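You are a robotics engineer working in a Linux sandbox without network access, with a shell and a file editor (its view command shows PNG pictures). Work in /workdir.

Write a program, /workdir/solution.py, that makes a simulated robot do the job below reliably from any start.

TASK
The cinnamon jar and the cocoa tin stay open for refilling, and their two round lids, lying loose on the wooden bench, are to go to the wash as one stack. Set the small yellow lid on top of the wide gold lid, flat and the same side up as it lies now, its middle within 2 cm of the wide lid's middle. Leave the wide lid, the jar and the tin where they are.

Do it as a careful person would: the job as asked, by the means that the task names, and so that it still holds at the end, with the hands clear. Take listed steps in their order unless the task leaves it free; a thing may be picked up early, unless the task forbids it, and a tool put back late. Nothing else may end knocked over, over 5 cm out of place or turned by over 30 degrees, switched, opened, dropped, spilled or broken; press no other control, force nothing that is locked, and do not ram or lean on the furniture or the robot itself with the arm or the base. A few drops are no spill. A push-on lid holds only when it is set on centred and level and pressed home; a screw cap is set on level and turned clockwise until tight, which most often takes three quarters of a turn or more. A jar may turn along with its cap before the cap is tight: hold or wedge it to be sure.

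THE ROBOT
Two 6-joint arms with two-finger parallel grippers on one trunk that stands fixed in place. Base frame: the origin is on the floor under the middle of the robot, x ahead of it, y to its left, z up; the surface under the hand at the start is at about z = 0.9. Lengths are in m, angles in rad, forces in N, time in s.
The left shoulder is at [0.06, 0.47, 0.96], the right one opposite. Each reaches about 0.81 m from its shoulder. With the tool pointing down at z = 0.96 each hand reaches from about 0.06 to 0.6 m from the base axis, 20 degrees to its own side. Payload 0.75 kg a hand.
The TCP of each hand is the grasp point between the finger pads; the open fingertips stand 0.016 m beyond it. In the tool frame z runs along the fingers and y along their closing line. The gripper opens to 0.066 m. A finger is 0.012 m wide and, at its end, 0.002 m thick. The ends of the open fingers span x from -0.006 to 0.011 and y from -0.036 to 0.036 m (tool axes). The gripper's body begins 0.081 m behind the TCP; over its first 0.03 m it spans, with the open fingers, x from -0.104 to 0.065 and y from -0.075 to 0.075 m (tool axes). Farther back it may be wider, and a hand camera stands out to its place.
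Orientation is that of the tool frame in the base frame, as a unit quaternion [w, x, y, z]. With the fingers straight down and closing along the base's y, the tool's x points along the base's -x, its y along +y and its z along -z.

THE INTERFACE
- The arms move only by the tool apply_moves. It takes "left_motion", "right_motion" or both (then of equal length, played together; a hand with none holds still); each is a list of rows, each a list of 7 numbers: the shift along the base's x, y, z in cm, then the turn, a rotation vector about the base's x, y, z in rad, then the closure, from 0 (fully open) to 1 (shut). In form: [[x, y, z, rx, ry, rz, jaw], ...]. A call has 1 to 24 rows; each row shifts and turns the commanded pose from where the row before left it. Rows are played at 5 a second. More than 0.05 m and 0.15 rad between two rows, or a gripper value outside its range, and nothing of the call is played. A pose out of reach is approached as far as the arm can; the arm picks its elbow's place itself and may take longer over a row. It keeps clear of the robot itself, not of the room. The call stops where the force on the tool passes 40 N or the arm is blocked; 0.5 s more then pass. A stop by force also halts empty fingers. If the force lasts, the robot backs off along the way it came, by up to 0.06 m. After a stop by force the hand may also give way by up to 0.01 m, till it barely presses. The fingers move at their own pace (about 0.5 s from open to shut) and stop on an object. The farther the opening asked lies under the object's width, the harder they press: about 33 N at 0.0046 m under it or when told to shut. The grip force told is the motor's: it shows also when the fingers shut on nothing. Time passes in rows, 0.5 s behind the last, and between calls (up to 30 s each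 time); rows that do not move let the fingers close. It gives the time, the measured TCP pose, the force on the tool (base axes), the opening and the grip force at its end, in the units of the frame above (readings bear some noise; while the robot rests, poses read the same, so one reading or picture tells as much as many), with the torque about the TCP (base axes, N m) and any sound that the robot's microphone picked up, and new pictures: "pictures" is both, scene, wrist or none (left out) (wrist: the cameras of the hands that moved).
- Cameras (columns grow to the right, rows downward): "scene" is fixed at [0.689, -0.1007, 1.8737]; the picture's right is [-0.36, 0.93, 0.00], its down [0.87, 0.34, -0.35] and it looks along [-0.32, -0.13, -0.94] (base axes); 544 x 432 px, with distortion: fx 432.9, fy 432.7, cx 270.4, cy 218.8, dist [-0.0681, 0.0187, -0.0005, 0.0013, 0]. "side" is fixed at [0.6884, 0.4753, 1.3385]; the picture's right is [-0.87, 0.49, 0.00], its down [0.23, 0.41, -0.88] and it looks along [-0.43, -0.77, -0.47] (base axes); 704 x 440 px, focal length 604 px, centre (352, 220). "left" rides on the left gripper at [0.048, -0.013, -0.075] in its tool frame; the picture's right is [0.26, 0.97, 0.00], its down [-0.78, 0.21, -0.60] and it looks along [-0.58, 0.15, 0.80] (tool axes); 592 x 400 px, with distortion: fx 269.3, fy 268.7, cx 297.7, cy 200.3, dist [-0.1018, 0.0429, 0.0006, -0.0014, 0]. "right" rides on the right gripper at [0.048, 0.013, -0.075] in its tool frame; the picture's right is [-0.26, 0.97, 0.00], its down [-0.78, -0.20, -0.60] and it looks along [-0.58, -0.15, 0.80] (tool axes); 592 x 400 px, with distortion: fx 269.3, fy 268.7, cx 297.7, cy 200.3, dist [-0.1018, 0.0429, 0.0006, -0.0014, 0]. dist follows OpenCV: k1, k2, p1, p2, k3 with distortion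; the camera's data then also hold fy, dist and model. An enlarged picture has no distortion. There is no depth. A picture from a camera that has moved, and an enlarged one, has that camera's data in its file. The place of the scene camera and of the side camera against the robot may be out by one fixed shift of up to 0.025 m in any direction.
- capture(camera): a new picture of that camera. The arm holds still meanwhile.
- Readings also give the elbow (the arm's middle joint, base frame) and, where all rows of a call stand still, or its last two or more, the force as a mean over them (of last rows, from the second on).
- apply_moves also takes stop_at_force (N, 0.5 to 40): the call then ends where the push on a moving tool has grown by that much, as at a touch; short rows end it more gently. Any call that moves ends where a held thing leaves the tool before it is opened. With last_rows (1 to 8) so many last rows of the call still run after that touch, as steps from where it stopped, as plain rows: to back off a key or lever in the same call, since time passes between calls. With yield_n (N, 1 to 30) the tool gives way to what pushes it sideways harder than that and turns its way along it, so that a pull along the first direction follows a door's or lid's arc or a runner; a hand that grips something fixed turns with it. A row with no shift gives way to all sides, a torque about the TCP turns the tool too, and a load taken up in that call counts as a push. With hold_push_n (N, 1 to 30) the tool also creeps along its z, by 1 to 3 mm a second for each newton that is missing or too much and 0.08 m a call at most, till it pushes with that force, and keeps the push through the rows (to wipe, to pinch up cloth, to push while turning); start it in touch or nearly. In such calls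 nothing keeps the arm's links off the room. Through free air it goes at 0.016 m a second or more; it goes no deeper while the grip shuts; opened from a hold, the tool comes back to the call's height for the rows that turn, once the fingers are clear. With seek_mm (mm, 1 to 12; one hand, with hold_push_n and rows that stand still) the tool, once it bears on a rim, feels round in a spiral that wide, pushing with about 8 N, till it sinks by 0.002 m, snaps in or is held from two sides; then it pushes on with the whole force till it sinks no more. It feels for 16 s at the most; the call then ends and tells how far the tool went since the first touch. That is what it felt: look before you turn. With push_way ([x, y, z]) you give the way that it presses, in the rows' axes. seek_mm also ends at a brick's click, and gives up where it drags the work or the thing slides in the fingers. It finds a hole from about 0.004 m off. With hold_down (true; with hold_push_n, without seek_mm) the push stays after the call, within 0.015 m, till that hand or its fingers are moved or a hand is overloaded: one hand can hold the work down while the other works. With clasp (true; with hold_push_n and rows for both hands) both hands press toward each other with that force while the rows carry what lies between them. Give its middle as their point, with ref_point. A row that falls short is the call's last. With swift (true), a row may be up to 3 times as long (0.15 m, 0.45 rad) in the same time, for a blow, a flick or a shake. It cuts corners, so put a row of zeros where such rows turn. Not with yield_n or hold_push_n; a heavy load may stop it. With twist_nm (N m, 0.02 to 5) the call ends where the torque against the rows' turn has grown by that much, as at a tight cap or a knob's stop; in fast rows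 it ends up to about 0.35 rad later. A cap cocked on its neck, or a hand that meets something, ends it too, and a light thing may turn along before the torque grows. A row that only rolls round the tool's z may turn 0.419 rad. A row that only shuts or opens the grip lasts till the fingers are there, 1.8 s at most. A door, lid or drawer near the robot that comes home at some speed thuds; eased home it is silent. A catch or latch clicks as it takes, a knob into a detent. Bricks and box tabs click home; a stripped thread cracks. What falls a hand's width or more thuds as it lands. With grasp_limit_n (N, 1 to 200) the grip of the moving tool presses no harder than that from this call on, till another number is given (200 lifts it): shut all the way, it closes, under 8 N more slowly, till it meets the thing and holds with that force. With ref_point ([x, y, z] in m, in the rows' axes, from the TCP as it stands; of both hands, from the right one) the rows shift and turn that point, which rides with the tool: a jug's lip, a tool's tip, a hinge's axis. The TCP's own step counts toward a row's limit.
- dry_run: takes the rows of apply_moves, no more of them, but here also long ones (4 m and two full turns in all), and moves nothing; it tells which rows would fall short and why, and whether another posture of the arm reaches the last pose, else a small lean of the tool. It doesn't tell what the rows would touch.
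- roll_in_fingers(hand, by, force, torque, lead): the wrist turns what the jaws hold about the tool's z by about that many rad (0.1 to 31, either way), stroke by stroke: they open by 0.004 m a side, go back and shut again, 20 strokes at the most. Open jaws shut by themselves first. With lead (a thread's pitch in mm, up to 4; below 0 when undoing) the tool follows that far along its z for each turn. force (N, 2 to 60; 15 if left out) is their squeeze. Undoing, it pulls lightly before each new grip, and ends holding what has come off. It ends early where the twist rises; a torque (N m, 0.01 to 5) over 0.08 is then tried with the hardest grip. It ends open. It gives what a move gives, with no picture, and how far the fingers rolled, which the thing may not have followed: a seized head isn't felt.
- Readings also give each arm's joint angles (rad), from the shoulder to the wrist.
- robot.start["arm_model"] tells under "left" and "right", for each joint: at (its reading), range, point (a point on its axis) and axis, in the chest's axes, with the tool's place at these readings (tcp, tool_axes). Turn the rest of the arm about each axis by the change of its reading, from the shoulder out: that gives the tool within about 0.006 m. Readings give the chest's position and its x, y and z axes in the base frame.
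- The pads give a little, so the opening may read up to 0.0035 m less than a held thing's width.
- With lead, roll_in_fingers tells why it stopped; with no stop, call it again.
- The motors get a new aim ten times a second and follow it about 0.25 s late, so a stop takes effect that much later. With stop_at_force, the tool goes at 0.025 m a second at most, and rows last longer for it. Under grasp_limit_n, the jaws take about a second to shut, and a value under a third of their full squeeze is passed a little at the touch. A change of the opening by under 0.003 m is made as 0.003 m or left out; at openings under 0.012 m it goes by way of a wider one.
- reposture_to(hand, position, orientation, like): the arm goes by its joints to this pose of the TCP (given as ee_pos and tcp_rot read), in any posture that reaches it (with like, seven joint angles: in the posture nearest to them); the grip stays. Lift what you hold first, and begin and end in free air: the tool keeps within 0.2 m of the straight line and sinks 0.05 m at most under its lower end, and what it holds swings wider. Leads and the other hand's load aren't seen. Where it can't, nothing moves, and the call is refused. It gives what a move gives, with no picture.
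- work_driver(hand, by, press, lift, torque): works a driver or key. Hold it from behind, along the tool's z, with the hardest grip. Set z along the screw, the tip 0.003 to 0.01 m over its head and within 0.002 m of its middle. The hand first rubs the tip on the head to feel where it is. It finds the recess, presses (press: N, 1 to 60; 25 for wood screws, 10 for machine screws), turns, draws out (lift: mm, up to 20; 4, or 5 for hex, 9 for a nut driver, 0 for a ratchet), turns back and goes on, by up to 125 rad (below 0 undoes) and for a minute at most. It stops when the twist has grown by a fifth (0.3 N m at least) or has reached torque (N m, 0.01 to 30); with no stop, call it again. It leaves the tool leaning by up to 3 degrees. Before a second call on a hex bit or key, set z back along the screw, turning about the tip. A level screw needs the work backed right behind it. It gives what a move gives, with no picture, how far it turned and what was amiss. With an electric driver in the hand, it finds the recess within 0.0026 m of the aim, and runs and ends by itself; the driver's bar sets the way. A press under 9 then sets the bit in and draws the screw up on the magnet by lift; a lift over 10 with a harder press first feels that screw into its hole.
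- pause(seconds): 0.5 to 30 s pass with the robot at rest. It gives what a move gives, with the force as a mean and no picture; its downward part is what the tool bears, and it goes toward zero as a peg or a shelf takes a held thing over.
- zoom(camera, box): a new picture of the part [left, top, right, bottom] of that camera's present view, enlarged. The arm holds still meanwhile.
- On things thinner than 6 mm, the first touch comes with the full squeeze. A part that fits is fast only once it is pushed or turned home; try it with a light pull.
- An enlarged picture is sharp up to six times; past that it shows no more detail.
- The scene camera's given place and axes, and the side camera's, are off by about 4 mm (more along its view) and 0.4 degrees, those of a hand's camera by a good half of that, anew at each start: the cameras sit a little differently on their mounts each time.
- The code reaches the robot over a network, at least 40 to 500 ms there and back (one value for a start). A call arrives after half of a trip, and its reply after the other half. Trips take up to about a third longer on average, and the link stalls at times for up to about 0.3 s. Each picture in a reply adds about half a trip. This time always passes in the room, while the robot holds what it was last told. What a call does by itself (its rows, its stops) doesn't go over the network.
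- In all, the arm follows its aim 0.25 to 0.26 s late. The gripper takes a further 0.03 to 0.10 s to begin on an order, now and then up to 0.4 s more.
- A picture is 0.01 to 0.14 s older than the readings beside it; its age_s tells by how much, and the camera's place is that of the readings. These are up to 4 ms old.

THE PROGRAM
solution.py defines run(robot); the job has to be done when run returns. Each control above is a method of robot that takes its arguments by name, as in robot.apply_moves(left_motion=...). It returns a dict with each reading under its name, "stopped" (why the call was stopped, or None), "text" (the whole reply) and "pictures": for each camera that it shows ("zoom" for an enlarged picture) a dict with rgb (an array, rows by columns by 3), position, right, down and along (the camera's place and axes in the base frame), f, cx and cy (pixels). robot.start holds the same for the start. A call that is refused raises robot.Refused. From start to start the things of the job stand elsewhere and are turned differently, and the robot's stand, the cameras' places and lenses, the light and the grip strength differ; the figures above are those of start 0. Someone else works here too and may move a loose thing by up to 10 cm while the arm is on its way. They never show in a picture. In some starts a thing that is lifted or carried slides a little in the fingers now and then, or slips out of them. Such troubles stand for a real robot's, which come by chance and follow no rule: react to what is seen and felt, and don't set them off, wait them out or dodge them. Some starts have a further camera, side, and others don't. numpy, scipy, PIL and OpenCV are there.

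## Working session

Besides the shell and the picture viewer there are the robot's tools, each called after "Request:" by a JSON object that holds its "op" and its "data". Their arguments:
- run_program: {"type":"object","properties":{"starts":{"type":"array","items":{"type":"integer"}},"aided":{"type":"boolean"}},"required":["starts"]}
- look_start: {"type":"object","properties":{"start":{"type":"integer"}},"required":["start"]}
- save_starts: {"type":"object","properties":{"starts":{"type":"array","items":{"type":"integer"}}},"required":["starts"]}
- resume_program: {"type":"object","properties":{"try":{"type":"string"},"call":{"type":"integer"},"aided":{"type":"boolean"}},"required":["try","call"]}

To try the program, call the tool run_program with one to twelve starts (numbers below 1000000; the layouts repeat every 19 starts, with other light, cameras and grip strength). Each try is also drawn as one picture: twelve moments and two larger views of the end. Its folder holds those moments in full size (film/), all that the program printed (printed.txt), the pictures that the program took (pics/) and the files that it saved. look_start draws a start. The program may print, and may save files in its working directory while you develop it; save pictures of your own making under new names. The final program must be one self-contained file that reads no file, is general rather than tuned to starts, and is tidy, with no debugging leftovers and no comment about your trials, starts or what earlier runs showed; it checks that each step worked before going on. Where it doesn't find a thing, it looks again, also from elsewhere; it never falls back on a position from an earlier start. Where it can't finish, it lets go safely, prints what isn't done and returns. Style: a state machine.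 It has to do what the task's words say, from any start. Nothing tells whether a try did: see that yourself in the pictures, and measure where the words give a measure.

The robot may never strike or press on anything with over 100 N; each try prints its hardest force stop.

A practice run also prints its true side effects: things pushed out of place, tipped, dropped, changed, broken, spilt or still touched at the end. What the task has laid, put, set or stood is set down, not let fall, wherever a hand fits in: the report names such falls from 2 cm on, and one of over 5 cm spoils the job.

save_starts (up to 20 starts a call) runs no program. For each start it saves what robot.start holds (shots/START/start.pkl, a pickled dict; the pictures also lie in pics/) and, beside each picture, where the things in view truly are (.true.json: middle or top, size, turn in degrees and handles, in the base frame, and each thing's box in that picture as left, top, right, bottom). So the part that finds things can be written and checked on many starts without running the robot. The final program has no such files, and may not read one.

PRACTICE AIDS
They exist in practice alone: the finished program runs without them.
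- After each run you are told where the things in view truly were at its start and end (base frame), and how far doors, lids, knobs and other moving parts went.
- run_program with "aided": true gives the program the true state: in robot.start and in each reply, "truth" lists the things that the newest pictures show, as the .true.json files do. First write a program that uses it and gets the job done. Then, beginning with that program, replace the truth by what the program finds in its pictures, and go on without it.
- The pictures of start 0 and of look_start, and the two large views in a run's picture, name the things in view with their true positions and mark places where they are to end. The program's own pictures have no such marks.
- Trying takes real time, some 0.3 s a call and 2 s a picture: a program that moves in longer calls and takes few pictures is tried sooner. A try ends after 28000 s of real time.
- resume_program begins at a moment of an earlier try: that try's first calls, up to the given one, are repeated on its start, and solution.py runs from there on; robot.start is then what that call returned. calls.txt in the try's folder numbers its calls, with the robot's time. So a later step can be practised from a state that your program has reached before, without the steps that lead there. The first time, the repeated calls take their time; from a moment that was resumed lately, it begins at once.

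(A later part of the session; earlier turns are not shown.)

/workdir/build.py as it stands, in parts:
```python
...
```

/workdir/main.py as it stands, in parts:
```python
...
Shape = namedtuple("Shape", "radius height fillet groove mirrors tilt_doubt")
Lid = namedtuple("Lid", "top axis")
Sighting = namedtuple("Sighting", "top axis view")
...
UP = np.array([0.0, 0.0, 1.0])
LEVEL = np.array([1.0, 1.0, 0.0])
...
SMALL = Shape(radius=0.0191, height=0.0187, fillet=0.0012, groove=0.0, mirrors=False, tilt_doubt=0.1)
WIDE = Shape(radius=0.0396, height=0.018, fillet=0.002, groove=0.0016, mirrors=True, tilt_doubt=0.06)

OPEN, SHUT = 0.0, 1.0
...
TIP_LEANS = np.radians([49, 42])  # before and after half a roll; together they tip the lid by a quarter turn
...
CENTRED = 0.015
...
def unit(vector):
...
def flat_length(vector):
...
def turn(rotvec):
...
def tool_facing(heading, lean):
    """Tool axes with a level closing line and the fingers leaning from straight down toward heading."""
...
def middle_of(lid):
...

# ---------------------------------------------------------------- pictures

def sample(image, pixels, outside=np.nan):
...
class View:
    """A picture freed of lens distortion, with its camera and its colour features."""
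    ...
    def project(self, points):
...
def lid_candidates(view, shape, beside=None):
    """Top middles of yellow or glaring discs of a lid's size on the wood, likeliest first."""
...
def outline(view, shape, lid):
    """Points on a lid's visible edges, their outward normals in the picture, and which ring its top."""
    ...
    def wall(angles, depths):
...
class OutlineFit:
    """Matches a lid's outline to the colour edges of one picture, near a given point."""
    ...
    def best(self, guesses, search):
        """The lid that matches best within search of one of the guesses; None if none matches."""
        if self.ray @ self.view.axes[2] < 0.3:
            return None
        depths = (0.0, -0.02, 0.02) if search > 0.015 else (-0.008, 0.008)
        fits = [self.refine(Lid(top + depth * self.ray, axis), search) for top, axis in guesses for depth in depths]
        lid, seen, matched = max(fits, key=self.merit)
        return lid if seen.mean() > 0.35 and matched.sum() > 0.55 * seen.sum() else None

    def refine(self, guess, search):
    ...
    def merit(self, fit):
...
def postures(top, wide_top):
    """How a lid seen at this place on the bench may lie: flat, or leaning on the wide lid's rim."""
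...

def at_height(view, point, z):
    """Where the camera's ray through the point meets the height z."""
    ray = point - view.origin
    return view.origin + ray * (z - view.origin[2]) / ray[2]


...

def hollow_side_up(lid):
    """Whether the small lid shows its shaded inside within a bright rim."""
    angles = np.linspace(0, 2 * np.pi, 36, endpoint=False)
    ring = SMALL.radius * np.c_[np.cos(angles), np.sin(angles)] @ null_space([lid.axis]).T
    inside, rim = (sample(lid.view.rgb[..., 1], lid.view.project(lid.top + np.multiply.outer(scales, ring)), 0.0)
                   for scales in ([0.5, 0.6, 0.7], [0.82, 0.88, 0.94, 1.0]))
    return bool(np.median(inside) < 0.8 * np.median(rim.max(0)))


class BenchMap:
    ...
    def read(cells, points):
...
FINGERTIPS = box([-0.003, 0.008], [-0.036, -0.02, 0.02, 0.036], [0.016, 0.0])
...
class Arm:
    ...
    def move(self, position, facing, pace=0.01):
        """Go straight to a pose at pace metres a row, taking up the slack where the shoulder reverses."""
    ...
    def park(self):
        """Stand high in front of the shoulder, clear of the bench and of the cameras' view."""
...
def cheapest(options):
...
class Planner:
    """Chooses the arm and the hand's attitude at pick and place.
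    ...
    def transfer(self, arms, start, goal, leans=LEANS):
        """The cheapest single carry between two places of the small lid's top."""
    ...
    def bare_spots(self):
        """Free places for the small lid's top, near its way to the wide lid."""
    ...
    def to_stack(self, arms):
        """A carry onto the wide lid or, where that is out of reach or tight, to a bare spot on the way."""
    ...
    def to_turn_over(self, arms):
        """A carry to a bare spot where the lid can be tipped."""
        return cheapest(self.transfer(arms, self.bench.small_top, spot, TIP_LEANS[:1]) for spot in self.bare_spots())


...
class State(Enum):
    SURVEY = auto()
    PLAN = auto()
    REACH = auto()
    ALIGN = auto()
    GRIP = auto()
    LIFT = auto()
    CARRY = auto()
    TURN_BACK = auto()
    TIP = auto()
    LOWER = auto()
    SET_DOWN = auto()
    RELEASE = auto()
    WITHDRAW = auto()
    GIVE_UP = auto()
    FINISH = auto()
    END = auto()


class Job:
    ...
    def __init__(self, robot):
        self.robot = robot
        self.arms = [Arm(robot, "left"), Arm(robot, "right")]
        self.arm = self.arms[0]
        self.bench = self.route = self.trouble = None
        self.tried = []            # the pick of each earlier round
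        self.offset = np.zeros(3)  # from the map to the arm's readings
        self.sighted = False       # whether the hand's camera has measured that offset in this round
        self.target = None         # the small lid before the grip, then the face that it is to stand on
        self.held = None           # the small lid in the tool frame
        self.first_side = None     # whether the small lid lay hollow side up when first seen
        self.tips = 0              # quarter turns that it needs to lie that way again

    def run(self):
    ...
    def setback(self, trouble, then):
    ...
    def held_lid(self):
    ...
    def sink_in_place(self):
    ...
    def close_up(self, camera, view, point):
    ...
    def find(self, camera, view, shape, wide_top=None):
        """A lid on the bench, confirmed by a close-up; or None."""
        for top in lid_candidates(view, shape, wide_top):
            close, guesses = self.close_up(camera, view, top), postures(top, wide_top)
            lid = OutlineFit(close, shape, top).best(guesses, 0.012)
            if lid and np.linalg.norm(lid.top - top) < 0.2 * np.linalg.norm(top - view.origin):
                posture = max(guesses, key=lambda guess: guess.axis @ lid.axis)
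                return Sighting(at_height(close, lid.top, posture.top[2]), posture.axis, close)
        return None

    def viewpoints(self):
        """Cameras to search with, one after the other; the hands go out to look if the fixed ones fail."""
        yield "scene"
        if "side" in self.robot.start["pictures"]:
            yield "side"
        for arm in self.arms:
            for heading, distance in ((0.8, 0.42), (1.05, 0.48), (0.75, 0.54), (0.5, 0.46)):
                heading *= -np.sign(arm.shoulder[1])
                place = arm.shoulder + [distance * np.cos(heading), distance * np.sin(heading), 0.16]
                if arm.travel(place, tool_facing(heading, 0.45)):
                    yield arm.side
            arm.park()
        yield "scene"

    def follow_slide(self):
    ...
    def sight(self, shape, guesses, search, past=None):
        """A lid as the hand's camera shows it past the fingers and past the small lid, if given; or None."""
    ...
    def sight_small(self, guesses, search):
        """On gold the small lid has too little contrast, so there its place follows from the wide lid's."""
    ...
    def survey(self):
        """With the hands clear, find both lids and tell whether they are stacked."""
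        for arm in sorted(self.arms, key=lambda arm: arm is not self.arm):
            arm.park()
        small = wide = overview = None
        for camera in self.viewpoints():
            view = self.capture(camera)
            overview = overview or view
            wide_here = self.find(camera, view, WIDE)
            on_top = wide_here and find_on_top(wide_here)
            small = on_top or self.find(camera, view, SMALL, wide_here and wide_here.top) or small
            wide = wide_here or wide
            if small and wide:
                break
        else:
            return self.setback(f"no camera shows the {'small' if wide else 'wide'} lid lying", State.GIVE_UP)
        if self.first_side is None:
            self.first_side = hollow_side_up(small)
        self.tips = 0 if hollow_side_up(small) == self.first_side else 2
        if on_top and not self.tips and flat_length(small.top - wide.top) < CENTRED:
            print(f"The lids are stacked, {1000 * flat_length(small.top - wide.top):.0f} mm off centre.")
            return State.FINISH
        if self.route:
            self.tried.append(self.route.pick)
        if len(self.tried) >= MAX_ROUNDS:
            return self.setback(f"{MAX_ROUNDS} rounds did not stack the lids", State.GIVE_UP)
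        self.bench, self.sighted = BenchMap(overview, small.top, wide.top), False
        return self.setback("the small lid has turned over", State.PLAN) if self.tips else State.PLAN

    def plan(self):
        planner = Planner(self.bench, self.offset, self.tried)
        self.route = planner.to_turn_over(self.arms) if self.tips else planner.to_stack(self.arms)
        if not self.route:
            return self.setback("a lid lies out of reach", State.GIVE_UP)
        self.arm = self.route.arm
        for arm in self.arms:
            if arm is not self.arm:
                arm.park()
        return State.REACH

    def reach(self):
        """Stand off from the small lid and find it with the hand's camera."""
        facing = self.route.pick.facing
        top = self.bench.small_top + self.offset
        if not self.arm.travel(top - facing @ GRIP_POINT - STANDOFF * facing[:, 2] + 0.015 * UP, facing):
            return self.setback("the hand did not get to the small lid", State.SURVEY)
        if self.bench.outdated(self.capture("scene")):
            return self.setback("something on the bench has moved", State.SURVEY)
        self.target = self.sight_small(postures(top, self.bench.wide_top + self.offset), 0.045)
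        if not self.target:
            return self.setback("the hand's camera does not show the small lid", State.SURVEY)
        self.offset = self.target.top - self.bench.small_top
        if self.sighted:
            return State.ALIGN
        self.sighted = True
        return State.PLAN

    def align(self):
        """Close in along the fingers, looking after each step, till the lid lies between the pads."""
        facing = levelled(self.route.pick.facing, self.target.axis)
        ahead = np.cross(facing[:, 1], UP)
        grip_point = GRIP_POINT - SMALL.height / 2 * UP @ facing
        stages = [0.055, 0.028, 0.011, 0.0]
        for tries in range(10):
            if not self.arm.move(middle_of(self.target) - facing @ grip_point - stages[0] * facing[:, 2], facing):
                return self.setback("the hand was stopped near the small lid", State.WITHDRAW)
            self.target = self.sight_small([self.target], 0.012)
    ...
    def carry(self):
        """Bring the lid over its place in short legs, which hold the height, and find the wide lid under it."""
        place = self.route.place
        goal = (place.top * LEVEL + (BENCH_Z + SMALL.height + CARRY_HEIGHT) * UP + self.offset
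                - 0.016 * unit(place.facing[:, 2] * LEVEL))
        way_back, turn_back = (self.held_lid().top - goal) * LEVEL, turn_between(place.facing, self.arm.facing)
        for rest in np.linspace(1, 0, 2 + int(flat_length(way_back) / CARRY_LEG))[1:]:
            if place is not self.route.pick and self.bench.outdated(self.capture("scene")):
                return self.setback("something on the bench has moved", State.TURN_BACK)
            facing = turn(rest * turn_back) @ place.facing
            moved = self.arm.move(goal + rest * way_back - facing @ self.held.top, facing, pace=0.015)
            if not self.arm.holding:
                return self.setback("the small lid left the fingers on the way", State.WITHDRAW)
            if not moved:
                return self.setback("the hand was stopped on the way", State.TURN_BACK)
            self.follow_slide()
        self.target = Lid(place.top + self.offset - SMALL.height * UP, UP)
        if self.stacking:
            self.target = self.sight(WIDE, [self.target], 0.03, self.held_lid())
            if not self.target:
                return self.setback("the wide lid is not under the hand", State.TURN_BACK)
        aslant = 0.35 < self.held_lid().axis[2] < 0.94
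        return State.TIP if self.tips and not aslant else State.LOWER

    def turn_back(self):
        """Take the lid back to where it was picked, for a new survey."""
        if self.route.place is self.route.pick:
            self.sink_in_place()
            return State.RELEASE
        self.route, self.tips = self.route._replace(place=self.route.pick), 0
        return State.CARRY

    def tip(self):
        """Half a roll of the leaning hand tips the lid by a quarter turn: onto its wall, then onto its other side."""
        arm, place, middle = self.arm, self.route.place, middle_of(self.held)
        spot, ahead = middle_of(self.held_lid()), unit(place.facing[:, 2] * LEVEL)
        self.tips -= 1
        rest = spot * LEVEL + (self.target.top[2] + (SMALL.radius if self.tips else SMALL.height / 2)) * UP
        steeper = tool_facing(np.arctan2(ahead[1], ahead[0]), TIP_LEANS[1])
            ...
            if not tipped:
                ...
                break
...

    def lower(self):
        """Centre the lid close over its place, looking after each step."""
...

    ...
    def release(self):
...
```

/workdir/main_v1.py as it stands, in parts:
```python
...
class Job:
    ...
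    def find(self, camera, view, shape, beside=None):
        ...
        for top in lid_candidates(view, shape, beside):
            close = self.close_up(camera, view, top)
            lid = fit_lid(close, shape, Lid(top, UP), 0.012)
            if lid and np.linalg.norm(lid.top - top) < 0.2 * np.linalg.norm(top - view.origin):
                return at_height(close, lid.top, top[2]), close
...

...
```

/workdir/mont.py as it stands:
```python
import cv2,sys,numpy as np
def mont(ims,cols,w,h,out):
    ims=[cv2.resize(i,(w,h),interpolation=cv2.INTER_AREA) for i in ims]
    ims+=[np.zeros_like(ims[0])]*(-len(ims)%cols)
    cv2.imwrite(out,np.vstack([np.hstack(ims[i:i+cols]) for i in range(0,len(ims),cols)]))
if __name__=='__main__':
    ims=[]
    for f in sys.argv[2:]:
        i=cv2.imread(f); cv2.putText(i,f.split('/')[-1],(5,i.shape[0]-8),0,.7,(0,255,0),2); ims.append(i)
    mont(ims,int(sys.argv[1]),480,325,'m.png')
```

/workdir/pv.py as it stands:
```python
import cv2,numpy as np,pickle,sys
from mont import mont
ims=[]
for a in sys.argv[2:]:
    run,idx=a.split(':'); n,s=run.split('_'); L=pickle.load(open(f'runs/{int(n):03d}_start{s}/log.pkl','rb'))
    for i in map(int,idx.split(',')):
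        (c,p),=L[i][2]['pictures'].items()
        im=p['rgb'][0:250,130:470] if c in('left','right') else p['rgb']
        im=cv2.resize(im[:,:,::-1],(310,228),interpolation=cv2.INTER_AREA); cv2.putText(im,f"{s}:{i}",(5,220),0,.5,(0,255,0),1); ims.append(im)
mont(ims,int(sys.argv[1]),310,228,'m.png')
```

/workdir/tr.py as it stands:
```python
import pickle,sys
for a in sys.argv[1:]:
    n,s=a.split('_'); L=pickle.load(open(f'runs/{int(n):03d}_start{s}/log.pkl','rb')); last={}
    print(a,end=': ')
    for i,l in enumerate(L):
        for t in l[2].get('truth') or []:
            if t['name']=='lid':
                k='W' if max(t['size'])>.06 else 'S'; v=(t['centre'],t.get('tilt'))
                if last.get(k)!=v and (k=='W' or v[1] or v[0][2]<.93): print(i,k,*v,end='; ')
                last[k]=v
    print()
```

View /workdir/m.png

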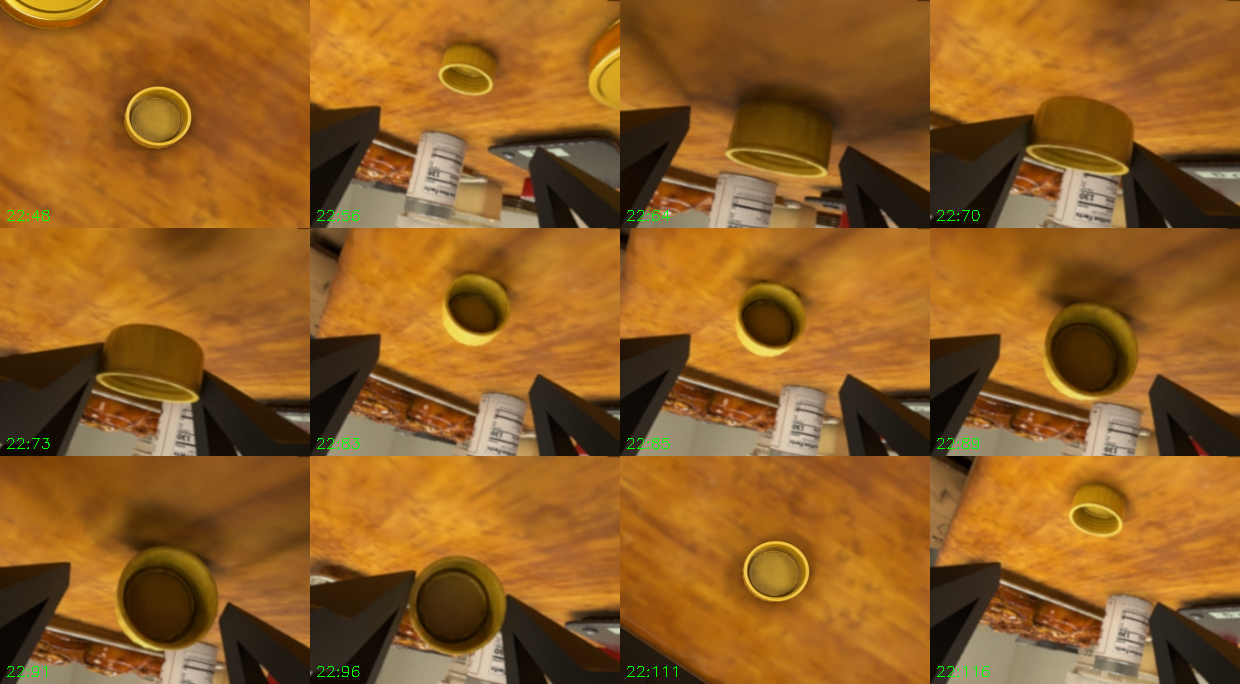

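```bash
cd /workdir && python3 tr.py 12_24 | cut -c1-1300; python3 pv.py 4 12_24:38,48,49,52,58,64; grep -n "hollow\|^ small" runs/012_start24/out.txt | head -30; cat runs/012_start24/printed.txt
```

```text
12_24: 0 S [0.45, -0.14, 0.909] 0; 0 W [0.53, 0.03, 0.909] 0; 26 S [0.452, -0.142, 0.909] 0; 27 S [0.453, -0.141, 0.938] 1; 30 S [0.476, -0.091, 0.95] 1; 33 S [0.497, -0.035, 0.945] 1; 36 S [0.519, 0.017, 0.944] 1; 39 S [0.506, -0.021, 0.941] 2; 40 S [0.505, -0.025, 0.95] 1; 41 S [0.5, -0.04, 0.92] 90; 102 S [0.498, -0.039, 0.92] 90; 103 S [0.499, -0.039, 0.943] 89; 104 S [0.499, -0.037, 0.956] 90; 105 S [0.499, -0.037, 0.957] 90; 106 S [0.514, 0.002, 0.969] 92; 107 S [0.514, 0.003, 0.969] 92; 109 S [0.521, 0.021, 0.946] 92; 110 S [0.521, 0.022, 0.946] 92; 112 S [0.523, 0.021, 0.938] 91; 114 S [0.526, 0.02, 0.938] 90; 186 S [0.526, 0.017, 0.937] 89; 187 S [0.53, 0.013, 0.938] 90; 211 S [0.533, 0.014, 0.938] 91; 212 S [0.534, 0.014, 0.937] 90; 254 S [0.534, 0.014, 0.937] 91; 255 S [0.534, 0.014, 0.937] 90; 299 S [0.534, 0.014, 0.938] 90; 301 S [0.545, 0.003, 0.938] 90; 303 S [0.544, 0.003, 0.938] 90; 368 S [0.545, 0.008, 0.938] 90; 368 W [0.534, 0.038, 0.909] 0; 369 S [0.544, 0.009, 0.938] 90; 
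11:   hollow 0.97
12:   hollow 0.97
13: small [ 0.448 -0.128  0.919] wide [0.528 0.042 0.918]
100:   hollow 1.32
101: small [ 0.495 -0.032  0.919] wide [0.519 0.026 0.918]
174:   hollow 0.82
175: small [0.508 0.041 0.937] wide [0.528 0.047 0.918]
207:   hollow 0.76
208: small [0.505 0.043 0.937] wide [0.528 0.046 0.918]
244:   hollow 1.21
245: small [0.527 0.025 0.937] wide [0.528 0.042 0.918]
301:   hollow 0.80
302: small [0.513 0.04  0.937] wide [0.528 0.046 0.918]
356:   hollow 0.71
357: small [0.51  0.043 0.937] wide [0.528 0.046 0.918]
403:   hollow 0.88
404: small [0.492 0.049 0.937] wide [0.523 0.047 0.918]
443:   hollow 0.89
444: small [0.493 0.048 0.937] wide [0.522 0.046 0.918]
524:   hollow 0.92
525: small [0.56  0.017 0.919] wide [0.517 0.03  0.918]
584:   hollow 0.95
585: small [0.56  0.017 0.919] wide [0.517 0.03  0.918]
Setback: the hand's camera does not show the small lid.
Setback: the small lid has turned over.
Setback: the fingers did not shut across the small lid.
Setback: the fingers did not shut across the small lid.
Setback: the fingers did not shut across the small lid.
Setback: the small lid has turned over.
Setback: the fingers did not shut across the small lid.
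Setback: the small lid is no longer before the fingers.
Setback: the fingers did not shut across the small lid.
Setback: the hand's camera does not show the small lid.
Setback: 10 rounds did not stack the lids.
Not done: the small lid is not seen right side up on the wide lid's middle; 10 rounds did not stack the lids.
```

View /workdir/m.png

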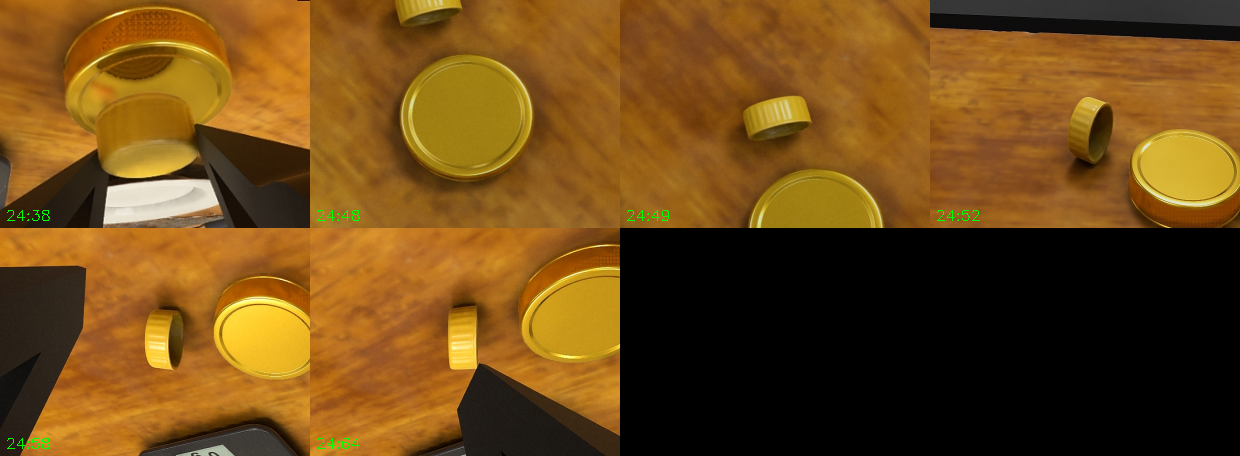

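```bash
cd /workdir && cp main.py main_v3.py && python3 - <<'E'
s=open('main.py').read()
def rep(a,b,n=1):
    global s
    assert s.count(a)==n,(a,s.count(a))
    s=s.replace(a,b)
rep('''        fits = [self.refine(Lid(top + depth * self.ray, axis), search) for top, axis in guesses for depth in depths]
        lid, seen, matched = max(fits, key=self.merit)
        return lid if seen.mean() > 0.35 and matched.sum() > 0.55 * seen.sum() else None
''','''        fits = [self.refine(Lid(lid.top + depth * self.ray, lid.axis), search) for lid in guesses for depth in depths]
        lid, seen, matched = max(fits, key=self.merit)
        return Sighting(*lid, self.view) if seen.mean() > 0.35 and matched.sum() > 0.55 * seen.sum() else None
''')
rep('''def at_height(view''','''def stances(middle, eye):
    """How a lid may stand on its wall at this place; the face toward the eye then counts as its top."""
    axes = [turn(angle * UP) @ unit((eye - middle) * LEVEL) for angle in np.radians(np.arange(-80, 81, 20))]
    return [Lid(middle + SMALL.height / 2 * axis, axis) for axis in axes]


def at_height(view''')
open('main.py','w').write(s)
E
cat > t20.py <<'E'
import pickle,sys,numpy as np,cv2,time
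from main import *
from mont import mont
ims=[]
for a in sys.argv[1:]:
    run,idx=a.split(':'); n,s=run.split('_'); L=pickle.load(open(f'runs/{int(n):03d}_start{s}/log.pkl','rb'))
    for i in map(int,idx.split(',')):
        (c,p),=L[i][2]['pictures'].items(); v=View(p)
        t=[t for t in L[i][2]['truth'] if t['name']=='lid' and max(t['size'])<.06][0]
        mid=np.array(t['centre']); mid[2]=.9187
        cands=sorted(lid_candidates(v,SMALL),key=lambda q:flat_length(q-mid))
        if cands and flat_length(cands[0]-mid)<.04: mid=cands[0]
        f=OutlineFit(v,SMALL,mid); out=[]
        search=0.012 if c=='zoom' else 0.045
        im=v.rgb[:,:,::-1].astype(np.uint8).copy(); t0=time.process_time()
        for gs,col in ((postures(mid,None),(0,0,255)),(stances(mid,v.origin),(255,0,0))):
            fits=[(f.refine(Lid(g.top+d*f.ray,g.axis),search),g) for g in gs for d in ((-.008,.008) if c=='zoom' else (0,-.02,.02))]
            (lid,seen,m),g=max(fits,key=lambda x:f.merit(x[0]))
            angles = np.linspace(0, 2 * np.pi, 36, endpoint=False)
            ring = SMALL.radius * np.c_[np.cos(angles), np.sin(angles)] @ null_space([lid.axis]).T
            inside, rim = (sample(v.rgb[..., 1], v.project(lid.top + np.multiply.outer(sc, ring)), 0.0) for sc in ([0.5, 0.6, 0.7], [0.82, 0.88, 0.94, 1.0]))
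            out.append(f'merit {f.merit((lid,seen,m)):.2f} ax {lid.axis.round(2)} z {middle_of(lid)[2]:.3f} hol {np.median(inside)/np.median(rim.max(0)):.2f}')
            for q in v.project(outline(v,SMALL,lid)[0]): cv2.circle(im,(int(round(q[0])),int(round(q[1]))),1,col,-1)
        print(s,i,c,t.get('tilt'),' | '.join(out),f'{time.process_time()-t0:.1f}s')
        cx,cy=v.project(mid).astype(int); h=int(.04/f.pixel)
        im=cv2.copyMakeBorder(im,h,h,h,h,0)[cy:cy+2*h,cx:cx+2*h]
        im=cv2.resize(im,(240,240)); cv2.putText(im,f"{s}:{i}",(5,230),0,.5,(0,255,0),1); ims.append(im)
mont(ims,5,240,240,'m.png')
E
grep -n "fit@.* S " runs/012_start24/out.txt | sed -n 8,24p | cut -c1-120
```

```text
63:   fit@49 S seen 1.00 sup 0.42 top [ 0.5004 -0.0231  0.9603] d [ 4.4  6.9 41.6] ax [-10.6 -20.6]
66:   fit@52 S seen 0.96 sup 0.27 top [ 0.4572 -0.0299  0.9077] d [-16.8   6.1 -11. ] ax [6.1 7.1]
72:   fit@58 S seen 1.00 sup 0.32 top [ 0.5076 -0.0307  0.9099] d [17.6 -6.7 -8.8] ax [8.1 7.6]
78:   fit@64 S seen 0.94 sup 0.27 top [ 0.5226 -0.0317  0.9165] d [12.6  4.3 -2.2] ax [-0.7 -0.2]
84:   fit@70 S seen 1.00 sup 0.31 top [ 0.506  -0.0248  0.9113] d [12.  -2.8 -7.4] ax [13.1  8. ]
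90:   fit@76 S seen 1.00 sup 0.35 top [ 0.4931 -0.0346  0.8977] d [ 11.1 -24.6 -21. ] ax [ 4.  11.3]
99:   fit@85 S seen 1.00 sup 0.71 top [ 0.4889 -0.0374  0.9265] d [-7.1 -1.4  7.8] ax [-16.3  16.1]
108:   fit@90 S seen 1.00 sup 1.00 top [ 0.4951 -0.0504  0.9322] d [-7.1  1.5 13.5] ax [-17.9 -35.1]
113:   fit@93 S seen 1.00 sup 1.00 top [ 0.4942 -0.0502  0.9325] d [-0.9  0.2  0.3] ax [-18.2 -34.9]
116:   fit@95 S seen 1.00 sup 1.00 top [ 0.4964 -0.0503  0.9311] d [ 2.2 -0.1 -1.5] ax [-21.9 -32.6]
118:   fit@97 S seen 1.00 sup 0.88 top [ 0.4975 -0.051   0.9296] d [ 1.1 -0.8 -1.5] ax [-21.1 -39.6]
120:   fit@99 S seen 1.00 sup 0.82 top [ 0.4984 -0.0515  0.9287] d [ 0.8 -0.5 -0.8] ax [-21.2 -43.1]
122:   fit@101 S seen 1.00 sup 0.85 top [ 0.4988 -0.0517  0.9281] d [ 0.5 -0.2 -0.6] ax [-21.  -44.5]
156:   fit@124 S seen 0.89 sup 0.29 top [0.4199 0.0372 0.8867] d [-46.1   9.2 -32. ] ax [7.3 5.4]
162:   fit@130 S seen 1.00 sup 0.24 top [0.5477 0.0223 0.9264] d [-4.3 20.3  7.7] ax [-2.1 -8.4]
168:   fit@136 S seen 1.00 sup 0.22 top [0.5623 0.0193 0.9303] d [-17.7   7.3  11.6] ax [-1.9 -3.3]
189:   fit@152 S seen 0.89 sup 0.29 top [0.4255 0.0364 0.8905] d [-40.5   8.4 -28.2] ax [3.9 2.5]
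```

```bash
cd /workdir && python3 t20.py 12_24:9,14,49,52,58,64,70,76,85,90,95 12_22:48,53,83,87
```

```text
24 9 zoom 0 merit 0.40 ax [-0.04 -0.03  1.  ] z 0.912 hol 0.97 | merit -0.07 ax [-0.24  0.93  0.28] z 0.930 hol 1.00 5.6s
24 14 right 0 merit 0.50 ax [0.08 0.01 1.  ] z 0.908 hol 0.98 | merit 0.46 ax [-0.65 -0.45  0.61] z 0.907 hol 1.24 5.7s
24 49 zoom 90 merit -0.08 ax [-0.2 -0.4  0.9] z 0.955 hol 1.63 | merit 0.17 ax [ 0.45  0.89 -0.05] z 0.947 hol 0.97 5.4s
24 52 zoom 90 merit -0.22 ax [0.11 0.12 0.99] z 0.898 hol 1.01 | merit 0.17 ax [ 0.42  0.91 -0.03] z 0.919 hol 0.52 5.6s
24 58 zoom 90 merit -0.18 ax [0.14 0.13 0.98] z 0.901 hol 0.73 | merit 0.27 ax [0.52 0.85 0.01] z 0.910 hol 0.77 5.1s
24 64 zoom 90 merit -0.21 ax [-0.01 -0.    1.  ] z 0.907 hol 0.97 | merit 0.15 ax [0.49 0.87 0.08] z 0.899 hol 0.99 5.3s
24 70 zoom 90 merit -0.19 ax [0.22 0.07 0.97] z 0.900 hol 1.81 | merit 0.33 ax [0.51 0.86 0.01] z 0.911 hol 0.84 5.1s
24 76 zoom 90 merit -0.16 ax [0.12 0.04 0.99] z 0.890 hol 1.73 | merit -0.28 ax [-0.2   0.98  0.05] z 0.915 hol 0.97 5.1s
24 85 zoom 90 merit 0.21 ax [-0.28  0.28  0.92] z 0.918 hol 1.08 | merit 0.25 ax [-0.46 -0.89 -0.01] z 0.917 hol 0.93 5.3s
24 90 right 90 merit 0.22 ax [-0.16 -0.05  0.99] z 0.923 hol 1.10 | merit 0.50 ax [-0.51 -0.54  0.67] z 0.927 hol 0.74 6.6s
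24 95 right 90 merit 0.18 ax [-0.24 -0.05  0.97] z 0.923 hol 1.07 | merit 0.50 ax [-0.5  -0.71  0.5 ] z 0.926 hol 0.71 6.6s
22 48 zoom 180 merit 0.48 ax [-0.08 -0.    1.  ] z 0.935 hol 0.59 | merit 0.02 ax [-0.82 -0.05  0.57] z 0.879 hol 0.63 5.6s
22 53 left 180 merit 0.50 ax [-0.06  0.05  1.  ] z 0.911 hol 0.57 | merit 0.18 ax [-0.47  0.88  0.1 ] z 0.917 hol 0.81 5.8s
22 83 left 90 merit 0.46 ax [-0.3   0.73  0.62] z 0.922 hol 0.30 | merit 0.49 ax [-0.54  0.64  0.54] z 0.922 hol 0.30 6.5s
22 87 left 90 merit 0.21 ax [-0.22  0.53  0.82] z 0.921 hol 0.28 | merit 0.47 ax [-0.67  0.67  0.32] z 0.922 hol 0.24 6.6s
```

View /workdir/m.png

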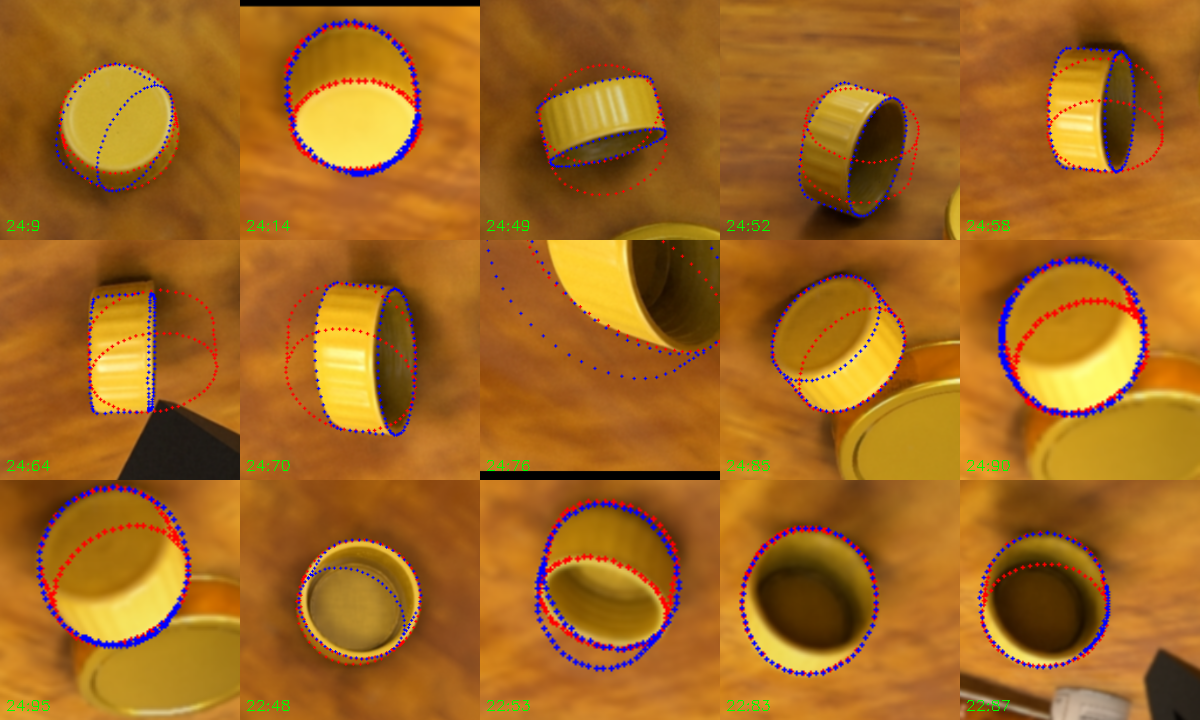

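```bash
cd /workdir && grep -n -B3 "force" runs/012_start22/out.txt | cut -c1-170; python3 - <<'E'
s=open('main.py').read()
def rep(a,b,n=1):
    global s
    assert s.count(a)==n,(a,s.count(a))
    s=s.replace(a,b)
def between(a,b,new):
    global s
    i=s.index(a); j=s.index(b,i); s=s[:i]+new+s[j:]
rep('''WIDE = Shape(''','''STANDING = SMALL._replace(tilt_doubt=1e-4)
WIDE = Shape(''')
rep('''def hollow_side_up(lid):
    """Whether the small lid shows its shaded inside within a bright rim."""''','''def shows_hollow(lid):
    """Whether the sighted face of the small lid is its open one: a shaded inside within a bright rim."""''')
rep('''    TIP = auto()
''','''    STAND_UP = auto()
    TOPPLE = auto()
''')
rep('''        self.first_side = None     # whether the small lid lay hollow side up when first seen
        self.tips = 0              # quarter turns that it needs to lie that way again
''','''        self.hollow_up = None      # whether the small lid lay hollow side up when first seen
        self.overturned = False    # whether a fall has left it lying on its other side
        self.standing = None       # the small lid, if it stands on its wall
''')
rep('''            close, guesses = self.close_up(camera, view, top), postures(top, wide_top)
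''','''            close = self.close_up(camera, view, top)
            guesses = postures(top, wide_top) + (stances(top, view.origin) if (camera, shape) == ("scene", SMALL) else [])
''')
rep('''                return Sighting(at_height(close, lid.top, posture.top[2]), posture.axis, close)
''','''                axis = posture.axis if posture.axis[2] > 0.3 else unit(lid.axis * LEVEL)
                return Sighting(at_height(close, lid.top, posture.top[2]), axis, close)
''')
between('''        if self.first_side is None:''','''            print(f"The lids are''','''        if self.hollow_up is None:
            self.hollow_up = shows_hollow(small)
        self.standing = small if small.axis[2] < 0.3 else None
        self.overturned = not self.standing and shows_hollow(small) != self.hollow_up
        if on_top and not self.overturned and flat_length(small.top - wide.top) < CENTRED:
''')
between('''        return self.setback("the small lid has turned over"''','''        if not self.route:''','''        return State.PLAN

    def plan(self):
        planner = Planner(self.bench, self.offset, self.tried)
        if self.standing:
            self.route = planner.transfer(self.arms, self.bench.small_top, self.bench.small_top)
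        elif self.overturned:
            self.route = planner.to_turn_over(self.arms)
        else:
            self.route = planner.to_stack(self.arms)
''')
rep('''                arm.park()
        return State.REACH
''','''                arm.park()
        return State.REACH
''')
rep('''        self.target = self.sight_small(postures(top''','''        if self.standing:
            return State.TOPPLE
        self.target = self.sight_small(postures(top''')
rep('''        aslant = 0.35 < self.held_lid().axis[2] < 0.94
        return State.TIP if self.tips and not aslant else State.LOWER
''','''        return State.STAND_UP if self.overturned else State.LOWER
''')
rep('''self.route, self.tips = self.route._replace(place=self.route.pick), 0''','''self.route, self.overturned = self.route._replace(place=self.route.pick), False''')
between('''    def tip(self):''','''    def lower(self):''','''    def stand_up(self):
        """Stand an overturned lid on its wall: half a roll of the leaning hand tips it by a quarter turn."""
        arm, place, middle = self.arm, self.route.place, middle_of(self.held)
        spot = middle_of(self.held_lid())
        rest = spot * LEVEL + (self.target.top[2] + SMALL.radius) * UP
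        steeper = tool_facing(np.arctan2(place.facing[1, 2], place.facing[0, 2]), TIP_LEANS[1])
        halfway, rolled = (steeper @ turn(-np.copysign(angle, arm.roll) * UP) for angle in (1.5, 3.04))
        poses = (spot, steeper), (spot, halfway), (spot, rolled), (rest, rolled), (rest, rolled)
        stands = all(arm.move(point - facing @ middle, facing, pace=0.005) and arm.holding for point, facing in poses)
        if arm.holding and not stands:
            self.sink_in_place()
        self.release()
        clear = arm.position - 0.06 * steeper[:, 2] + 0.01 * UP
        for facing in (arm.facing, halfway, place.facing):
            arm.move(clear, facing)
        return State.SURVEY if stands else self.setback("the small lid was not stood on its wall", State.SURVEY)

    def topple(self):
        """Ease a standing lid over with the shut fingertips, onto the side that it first lay on."""
        arm, facing = self.arm, self.arm.facing
        middle = middle_of(self.standing) + self.offset
        axis = np.copysign(1, self.standing.axis @ (arm.position - middle)) * self.standing.axis
        lid = self.sight(STANDING, [Lid(middle + SMALL.height / 2 * axis, axis)], 0.045)
        if not lid:
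            return self.setback("the hand's camera does not show the standing lid", State.SURVEY)
        way = -axis if shows_hollow(lid) == self.hollow_up else axis
        touch = middle_of(lid) + 0.6 * SMALL.radius * UP - FINGERTIPS[:, 2].max() * facing[:, 2]
        arm.jaw = SHUT
        for ahead, above in ((-0.03, 0.03), (-0.03, 0.0), (-0.018, 0.0), (0.018, 0.0)):
            if not arm.move(touch + ahead * way + above * UP, facing, pace=0.005):
                return self.setback("the hand was stopped near the standing lid", State.WITHDRAW)
        return State.WITHDRAW

''')
open('main.py','w').write(s)
E
python3 mkfault.py 22=drop,-22,-49 24=drop,-24,-55 23=drop,-23,-52 && python3 build.py x_fault.py && python3 -c "import solution"
```

```text
438-  324 left t598.4 p[0.3954, -0.1469, 0.9821] F38 w0.0392   err [ 1.4 -1.  -0.1] spare 12
439-  325 left t602.7 p[0.3948, -0.1395, 0.9873] F30 w0.0392   err [2.3 1.6 9.6] spare 10
440-  326 left t607.0 p[0.3864, -0.1444, 0.9653] F12 w0.0392   err [  0.3  -0.9 -11.5] spare 14
441:  327 left t608.5 p[0.3853, -0.143, 0.9467] F11 w0.0392 stopped in row 4 (left hand): the force on the tool passed its limit at 40 N (the readings are from after the 
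--
633-TIP
634-  470 left t873.3 p[0.4721, -0.0977, 0.9603] F37 w0.0376   err [ 1.1 -1.  -1.7] spare 19
635-  471 left t877.6 p[0.4672, -0.0971, 0.9575] F6 w0.0376   err [ 2.7  1.4 -2.4] spare 18
636:  472 left t880.2 p[0.4641, -0.0982, 0.9507] F6 w0.0376 stopped in row 9 (left hand): the force on the tool passed its limit at 40 N (the readings are from after the Traceback (most recent call last):
  File "/workdir/build.py", line 7, in <module>
    ins("        return lid if seen.mean() >", "        _OUT.append(f'   fit@{len(_LOG)-1} {\"W\" if self.shape.mirrors else \"S\"} seen {seen.mean():.2f} sup {matched.sum()/max(1,seen.sum()):.2f} top {lid.top.round(4)} d {((lid.top-guesses[0].top)*1000).round(1)} ax {np.degrees(lid.axis[:2]).round(1)}')")
    ~~~^^^^^^^^^^^^^^^^^^^^^^^^^^^^^^^^^^^^^^^^^^^^^^^^^^^^^^^^^^^^^^^^^^^^^^^^^^^^^^^^^^^^^^^^^^^^^^^^^^^^^^^^^^^^^^^^^^^^^^^^^^^^^^^^^^^^^^^^^^^^^^^^^^^^^^^^^^^^^^^^^^^^^^^^^^^^^^^^^^^^^^^^^^^^^^^^^^^^^^^^^^^^^^^^^^^^^^^^^^^^^^^^^^^^^^^^^^^^^^^^^^^^^^^^^^^^^^^^^^^^^^^^^^^^^^^^^^^^^^^^^^^^^^^^^^^^^^^^^^^^
  File "/workdir/build.py", line 5, in ins
    assert s.count(before)==1,before
           ^^^^^^^^^^^^^^^^^^
AssertionError:         return lid if seen.mean() >
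```

Request:
{"op": "run_program", "data": {"starts": [22,24,23], "aided": true}}

```text
start 22: the program ran to its end; ended at 140 s after 91 calls; force stops 0; side effects: none; picture: runs/013_start22/film.png
truly, at the start (base frame, m): lid middle [0.4, -0.14, 0.909], turned -90.0 degrees; lid middle [0.48, 0.03, 0.909], turned -90.0 degrees; cinnamon jar middle [0.359, 0.191, 0.95], turned -21.0 degrees; cocoa tin middle [0.566, -0.27, 0.963], turned -48.0 degrees; cinnamon roll middle [0.411, -0.449, 0.931]; kitchen scale tare button middle [0.597, -0.159, 0.919], slid to -0.0 (shut 0.0, open 0.002); cinnamon roll middle [0.544, -0.446, 0.932]; utensil drawer middle [0.471, 0.05, 0.765], slid to 0.0 (shut 0.0, open 0.38); kitchen scale middle [0.68, -0.1, 0.909], turned -87.0 degrees; cinnamon roll middle [0.419, -0.568, 0.93]; cinnamon roll middle [0.542, -0.568, 0.929]; cinnamon roll middle [0.687, -0.443, 0.931]; dinner plate middle [0.685, 0.155, 0.912], turned -90.0 degrees
truly, at the end (base frame, m): lid middle [0.484, 0.035, 0.927], turned -108.0 degrees; lid middle [0.48, 0.031, 0.909], turned -90.0 degrees; cinnamon roll middle [0.411, -0.449, 0.931]; cinnamon roll middle [0.419, -0.568, 0.93]; cinnamon jar middle [0.359, 0.191, 0.95], turned -21.0 degrees; cinnamon roll middle [0.544, -0.446, 0.932]; cinnamon roll middle [0.415, -0.695, 0.932]; cinnamon roll middle [0.542, -0.568, 0.929]; cocoa tin middle [0.566, -0.27, 0.963], turned -48.0 degrees; dial middle [0.59, 0.55, 0.948], turned to 0.0 degrees (shut 0.0, open 355.0); kitchen timer middle [0.59, 0.55, 0.917], turned -80.0 degrees; measuring jug middle [0.64, 0.4, 0.972], turned 110.0 degrees; cinnamon roll middle [0.549, -0.682, 0.933]
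truly, parts that move: kitchen scale tare button slides from 0 (shut) to 2 (open) mm: -0 at the start, -0 to -0 on the way, -0 at the end; utensil drawer slides from 0 (shut) to 380 (open) mm: 0 at the start, 0 to 0 on the way, 0 at the end; dial turns from 0 (shut) to 355 (open) degrees: 0 at the start, 0 to 0 on the way, 0 at the end; induction plate heat dial turns from 210 (shut) to 0 (open) degrees: 210 at the start, 210 to 210 on the way, 210 at the end
The lids are stacked, 5 mm off centre.

start 24: the program ran to its end; ended at 728 s after 479 calls; force stops 2, the hardest at 40 N; side effects: none; picture: runs/013_start24/film.png
truly, at the start (base frame, m): lid middle [0.45, -0.14, 0.909], turned -90.0 degrees; lid middle [0.53, 0.03, 0.909], turned -90.0 degrees; cinnamon jar middle [0.421, 0.242, 0.95], turned 0.0 degrees; cinnamon roll middle [0.461, -0.449, 0.931]; kitchen scale tare button middle [0.647, -0.16, 0.919], slid to -0.0 (shut 0.0, open 0.002); utensil drawer middle [0.521, 0.05, 0.765], slid to 0.0 (shut 0.0, open 0.38); cinnamon roll middle [0.594, -0.447, 0.932]
truly, at the end (base frame, m): lid middle [0.402, -0.03, 0.909], turned -173.0 degrees; lid middle [0.53, 0.03, 0.909], turned -90.0 degrees; cinnamon roll middle [0.461, -0.449, 0.931]; cinnamon jar middle [0.421, 0.242, 0.95], turned 0.0 degrees; cinnamon roll middle [0.469, -0.568, 0.93]; cinnamon roll middle [0.594, -0.447, 0.932]; cinnamon roll middle [0.465, -0.695, 0.932]; cinnamon roll middle [0.592, -0.568, 0.929]
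truly, parts that move: kitchen scale tare button slides from 0 (shut) to 2 (open) mm: -0 at the start, -0 to -0 on the way, -0 at the end; utensil drawer slides from 0 (shut) to 380 (open) mm: 0 at the start, 0 to 0 on the way, 0 at the end; dial turns from 0 (shut) to 355 (open) degrees: 0 at the start, 0 to 0 on the way, 0 at the end
Setback: the small lid has turned over.
Setback: the small lid has turned over.
Setback: the small lid is no longer before the fingers.
Setback: the small lid has turned over.
Setback: the small lid has turned over.
The left arm stopped: stopped in row 12 (left hand): the force on the tool passed its limit at 40 N (the readings are from after the stop); the commanded pose is now the measured one
Setback: the small lid was not tipped.
Setback: the small lid has turned over.
Setback: the small lid is no longer before the fingers.
Setback: the small lid has turned over.
Setback: the small lid is no longer before the fingers.
Setback: the small lid has turned over.
Setback: the small lid has turned over.
The left arm stopped: stopped in row 7 (left hand): the force on the tool passed its limit at 40 N (the readings are from after the stop); the commanded pose is now the measured one
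Setback: the small lid was not tipped.
Setback: the small lid has turned over.
Setback: the small lid did not stay on its wall.
Setback: 10 rounds did not stack the lids.
Not done: the small lid is not seen right side up on the wide lid's middle; 10 rounds did not stack the lids.

start 23: the program ran to its end; ended at 135 s after 85 calls; force stops 0; side effects: none; picture: runs/013_start23/film.png
truly, at the start (base frame, m): lid middle [0.45, -0.14, 0.909], turned -90.0 degrees; lid middle [0.53, 0.03, 0.909], turned -90.0 degrees; cinnamon jar middle [0.404, 0.186, 0.95], turned 156.0 degrees; utensil drawer middle [0.521, 0.05, 0.765], slid to 0.0 (shut 0.0, open 0.38); cocoa tin middle [0.595, -0.296, 0.963], turned -150.0 degrees; cinnamon roll middle [0.461, -0.449, 0.931]; kitchen scale tare button middle [0.647, -0.159, 0.919], slid to -0.0 (shut 0.0, open 0.002)
truly, at the end (base frame, m): lid middle [0.53, 0.028, 0.927], turned -82.0 degrees; lid middle [0.53, 0.03, 0.909], turned -90.0 degrees; cinnamon roll middle [0.461, -0.449, 0.931]; cinnamon roll middle [0.469, -0.568, 0.93]; cinnamon jar middle [0.404, 0.186, 0.95], turned 156.0 degrees; cinnamon roll middle [0.594, -0.446, 0.932]; cinnamon roll middle [0.465, -0.695, 0.932]; cocoa tin middle [0.595, -0.296, 0.963], turned -150.0 degrees; cinnamon roll middle [0.592, -0.568, 0.929]; dial middle [0.64, 0.55, 0.948], turned to 0.0 degrees (shut 0.0, open 355.0)
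truly, parts that move: utensil drawer slides from 0 (shut) to 380 (open) mm: 0 at the start, 0 to 0 on the way, 0 at the end; kitchen scale tare button slides from 0 (shut) to 2 (open) mm: -0 at the start, -0 to -0 on the way, -0 at the end; dial turns from 0 (shut) to 355 (open) degrees: 0 at the start, 0 to 0 on the way, 0 at the end
The lids are stacked, 2 mm off centre.
```

```bash
cd /workdir && sed -i 's/ins("        return lid if seen.mean() >"/ins("        return Sighting(*lid, self.view) if seen.mean() >"/' build.py && python3 - <<'E'
s=open('main.py').read()
a='''        """A carry to a bare spot where the lid can be tipped."""
        return cheapest(self.transfer(arms, self.bench.small_top, spot, TIP_LEANS[:1]) for spot in self.bare_spots())
'''
b='''        """A carry to a bare spot well within reach, where the lid can be stood on its wall."""
        return cheapest(self.transfer([arm], self.bench.small_top, spot, TIP_LEANS[:1])
                        for arm, spot in product(arms, self.bare_spots()) if flat_length(spot - arm.shoulder) < 0.65)
'''
assert a in s
open('main.py','w').write(s.replace(a,b))
E
python3 mkfault.py 22=drop,-24,-53 24=drop,-24,-55 23=drop,-25,-58 25=drop,-55,-15 && python3 build.py x_fault.py && python3 -c "import solution; print('ok')"
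```

```text
ok
```

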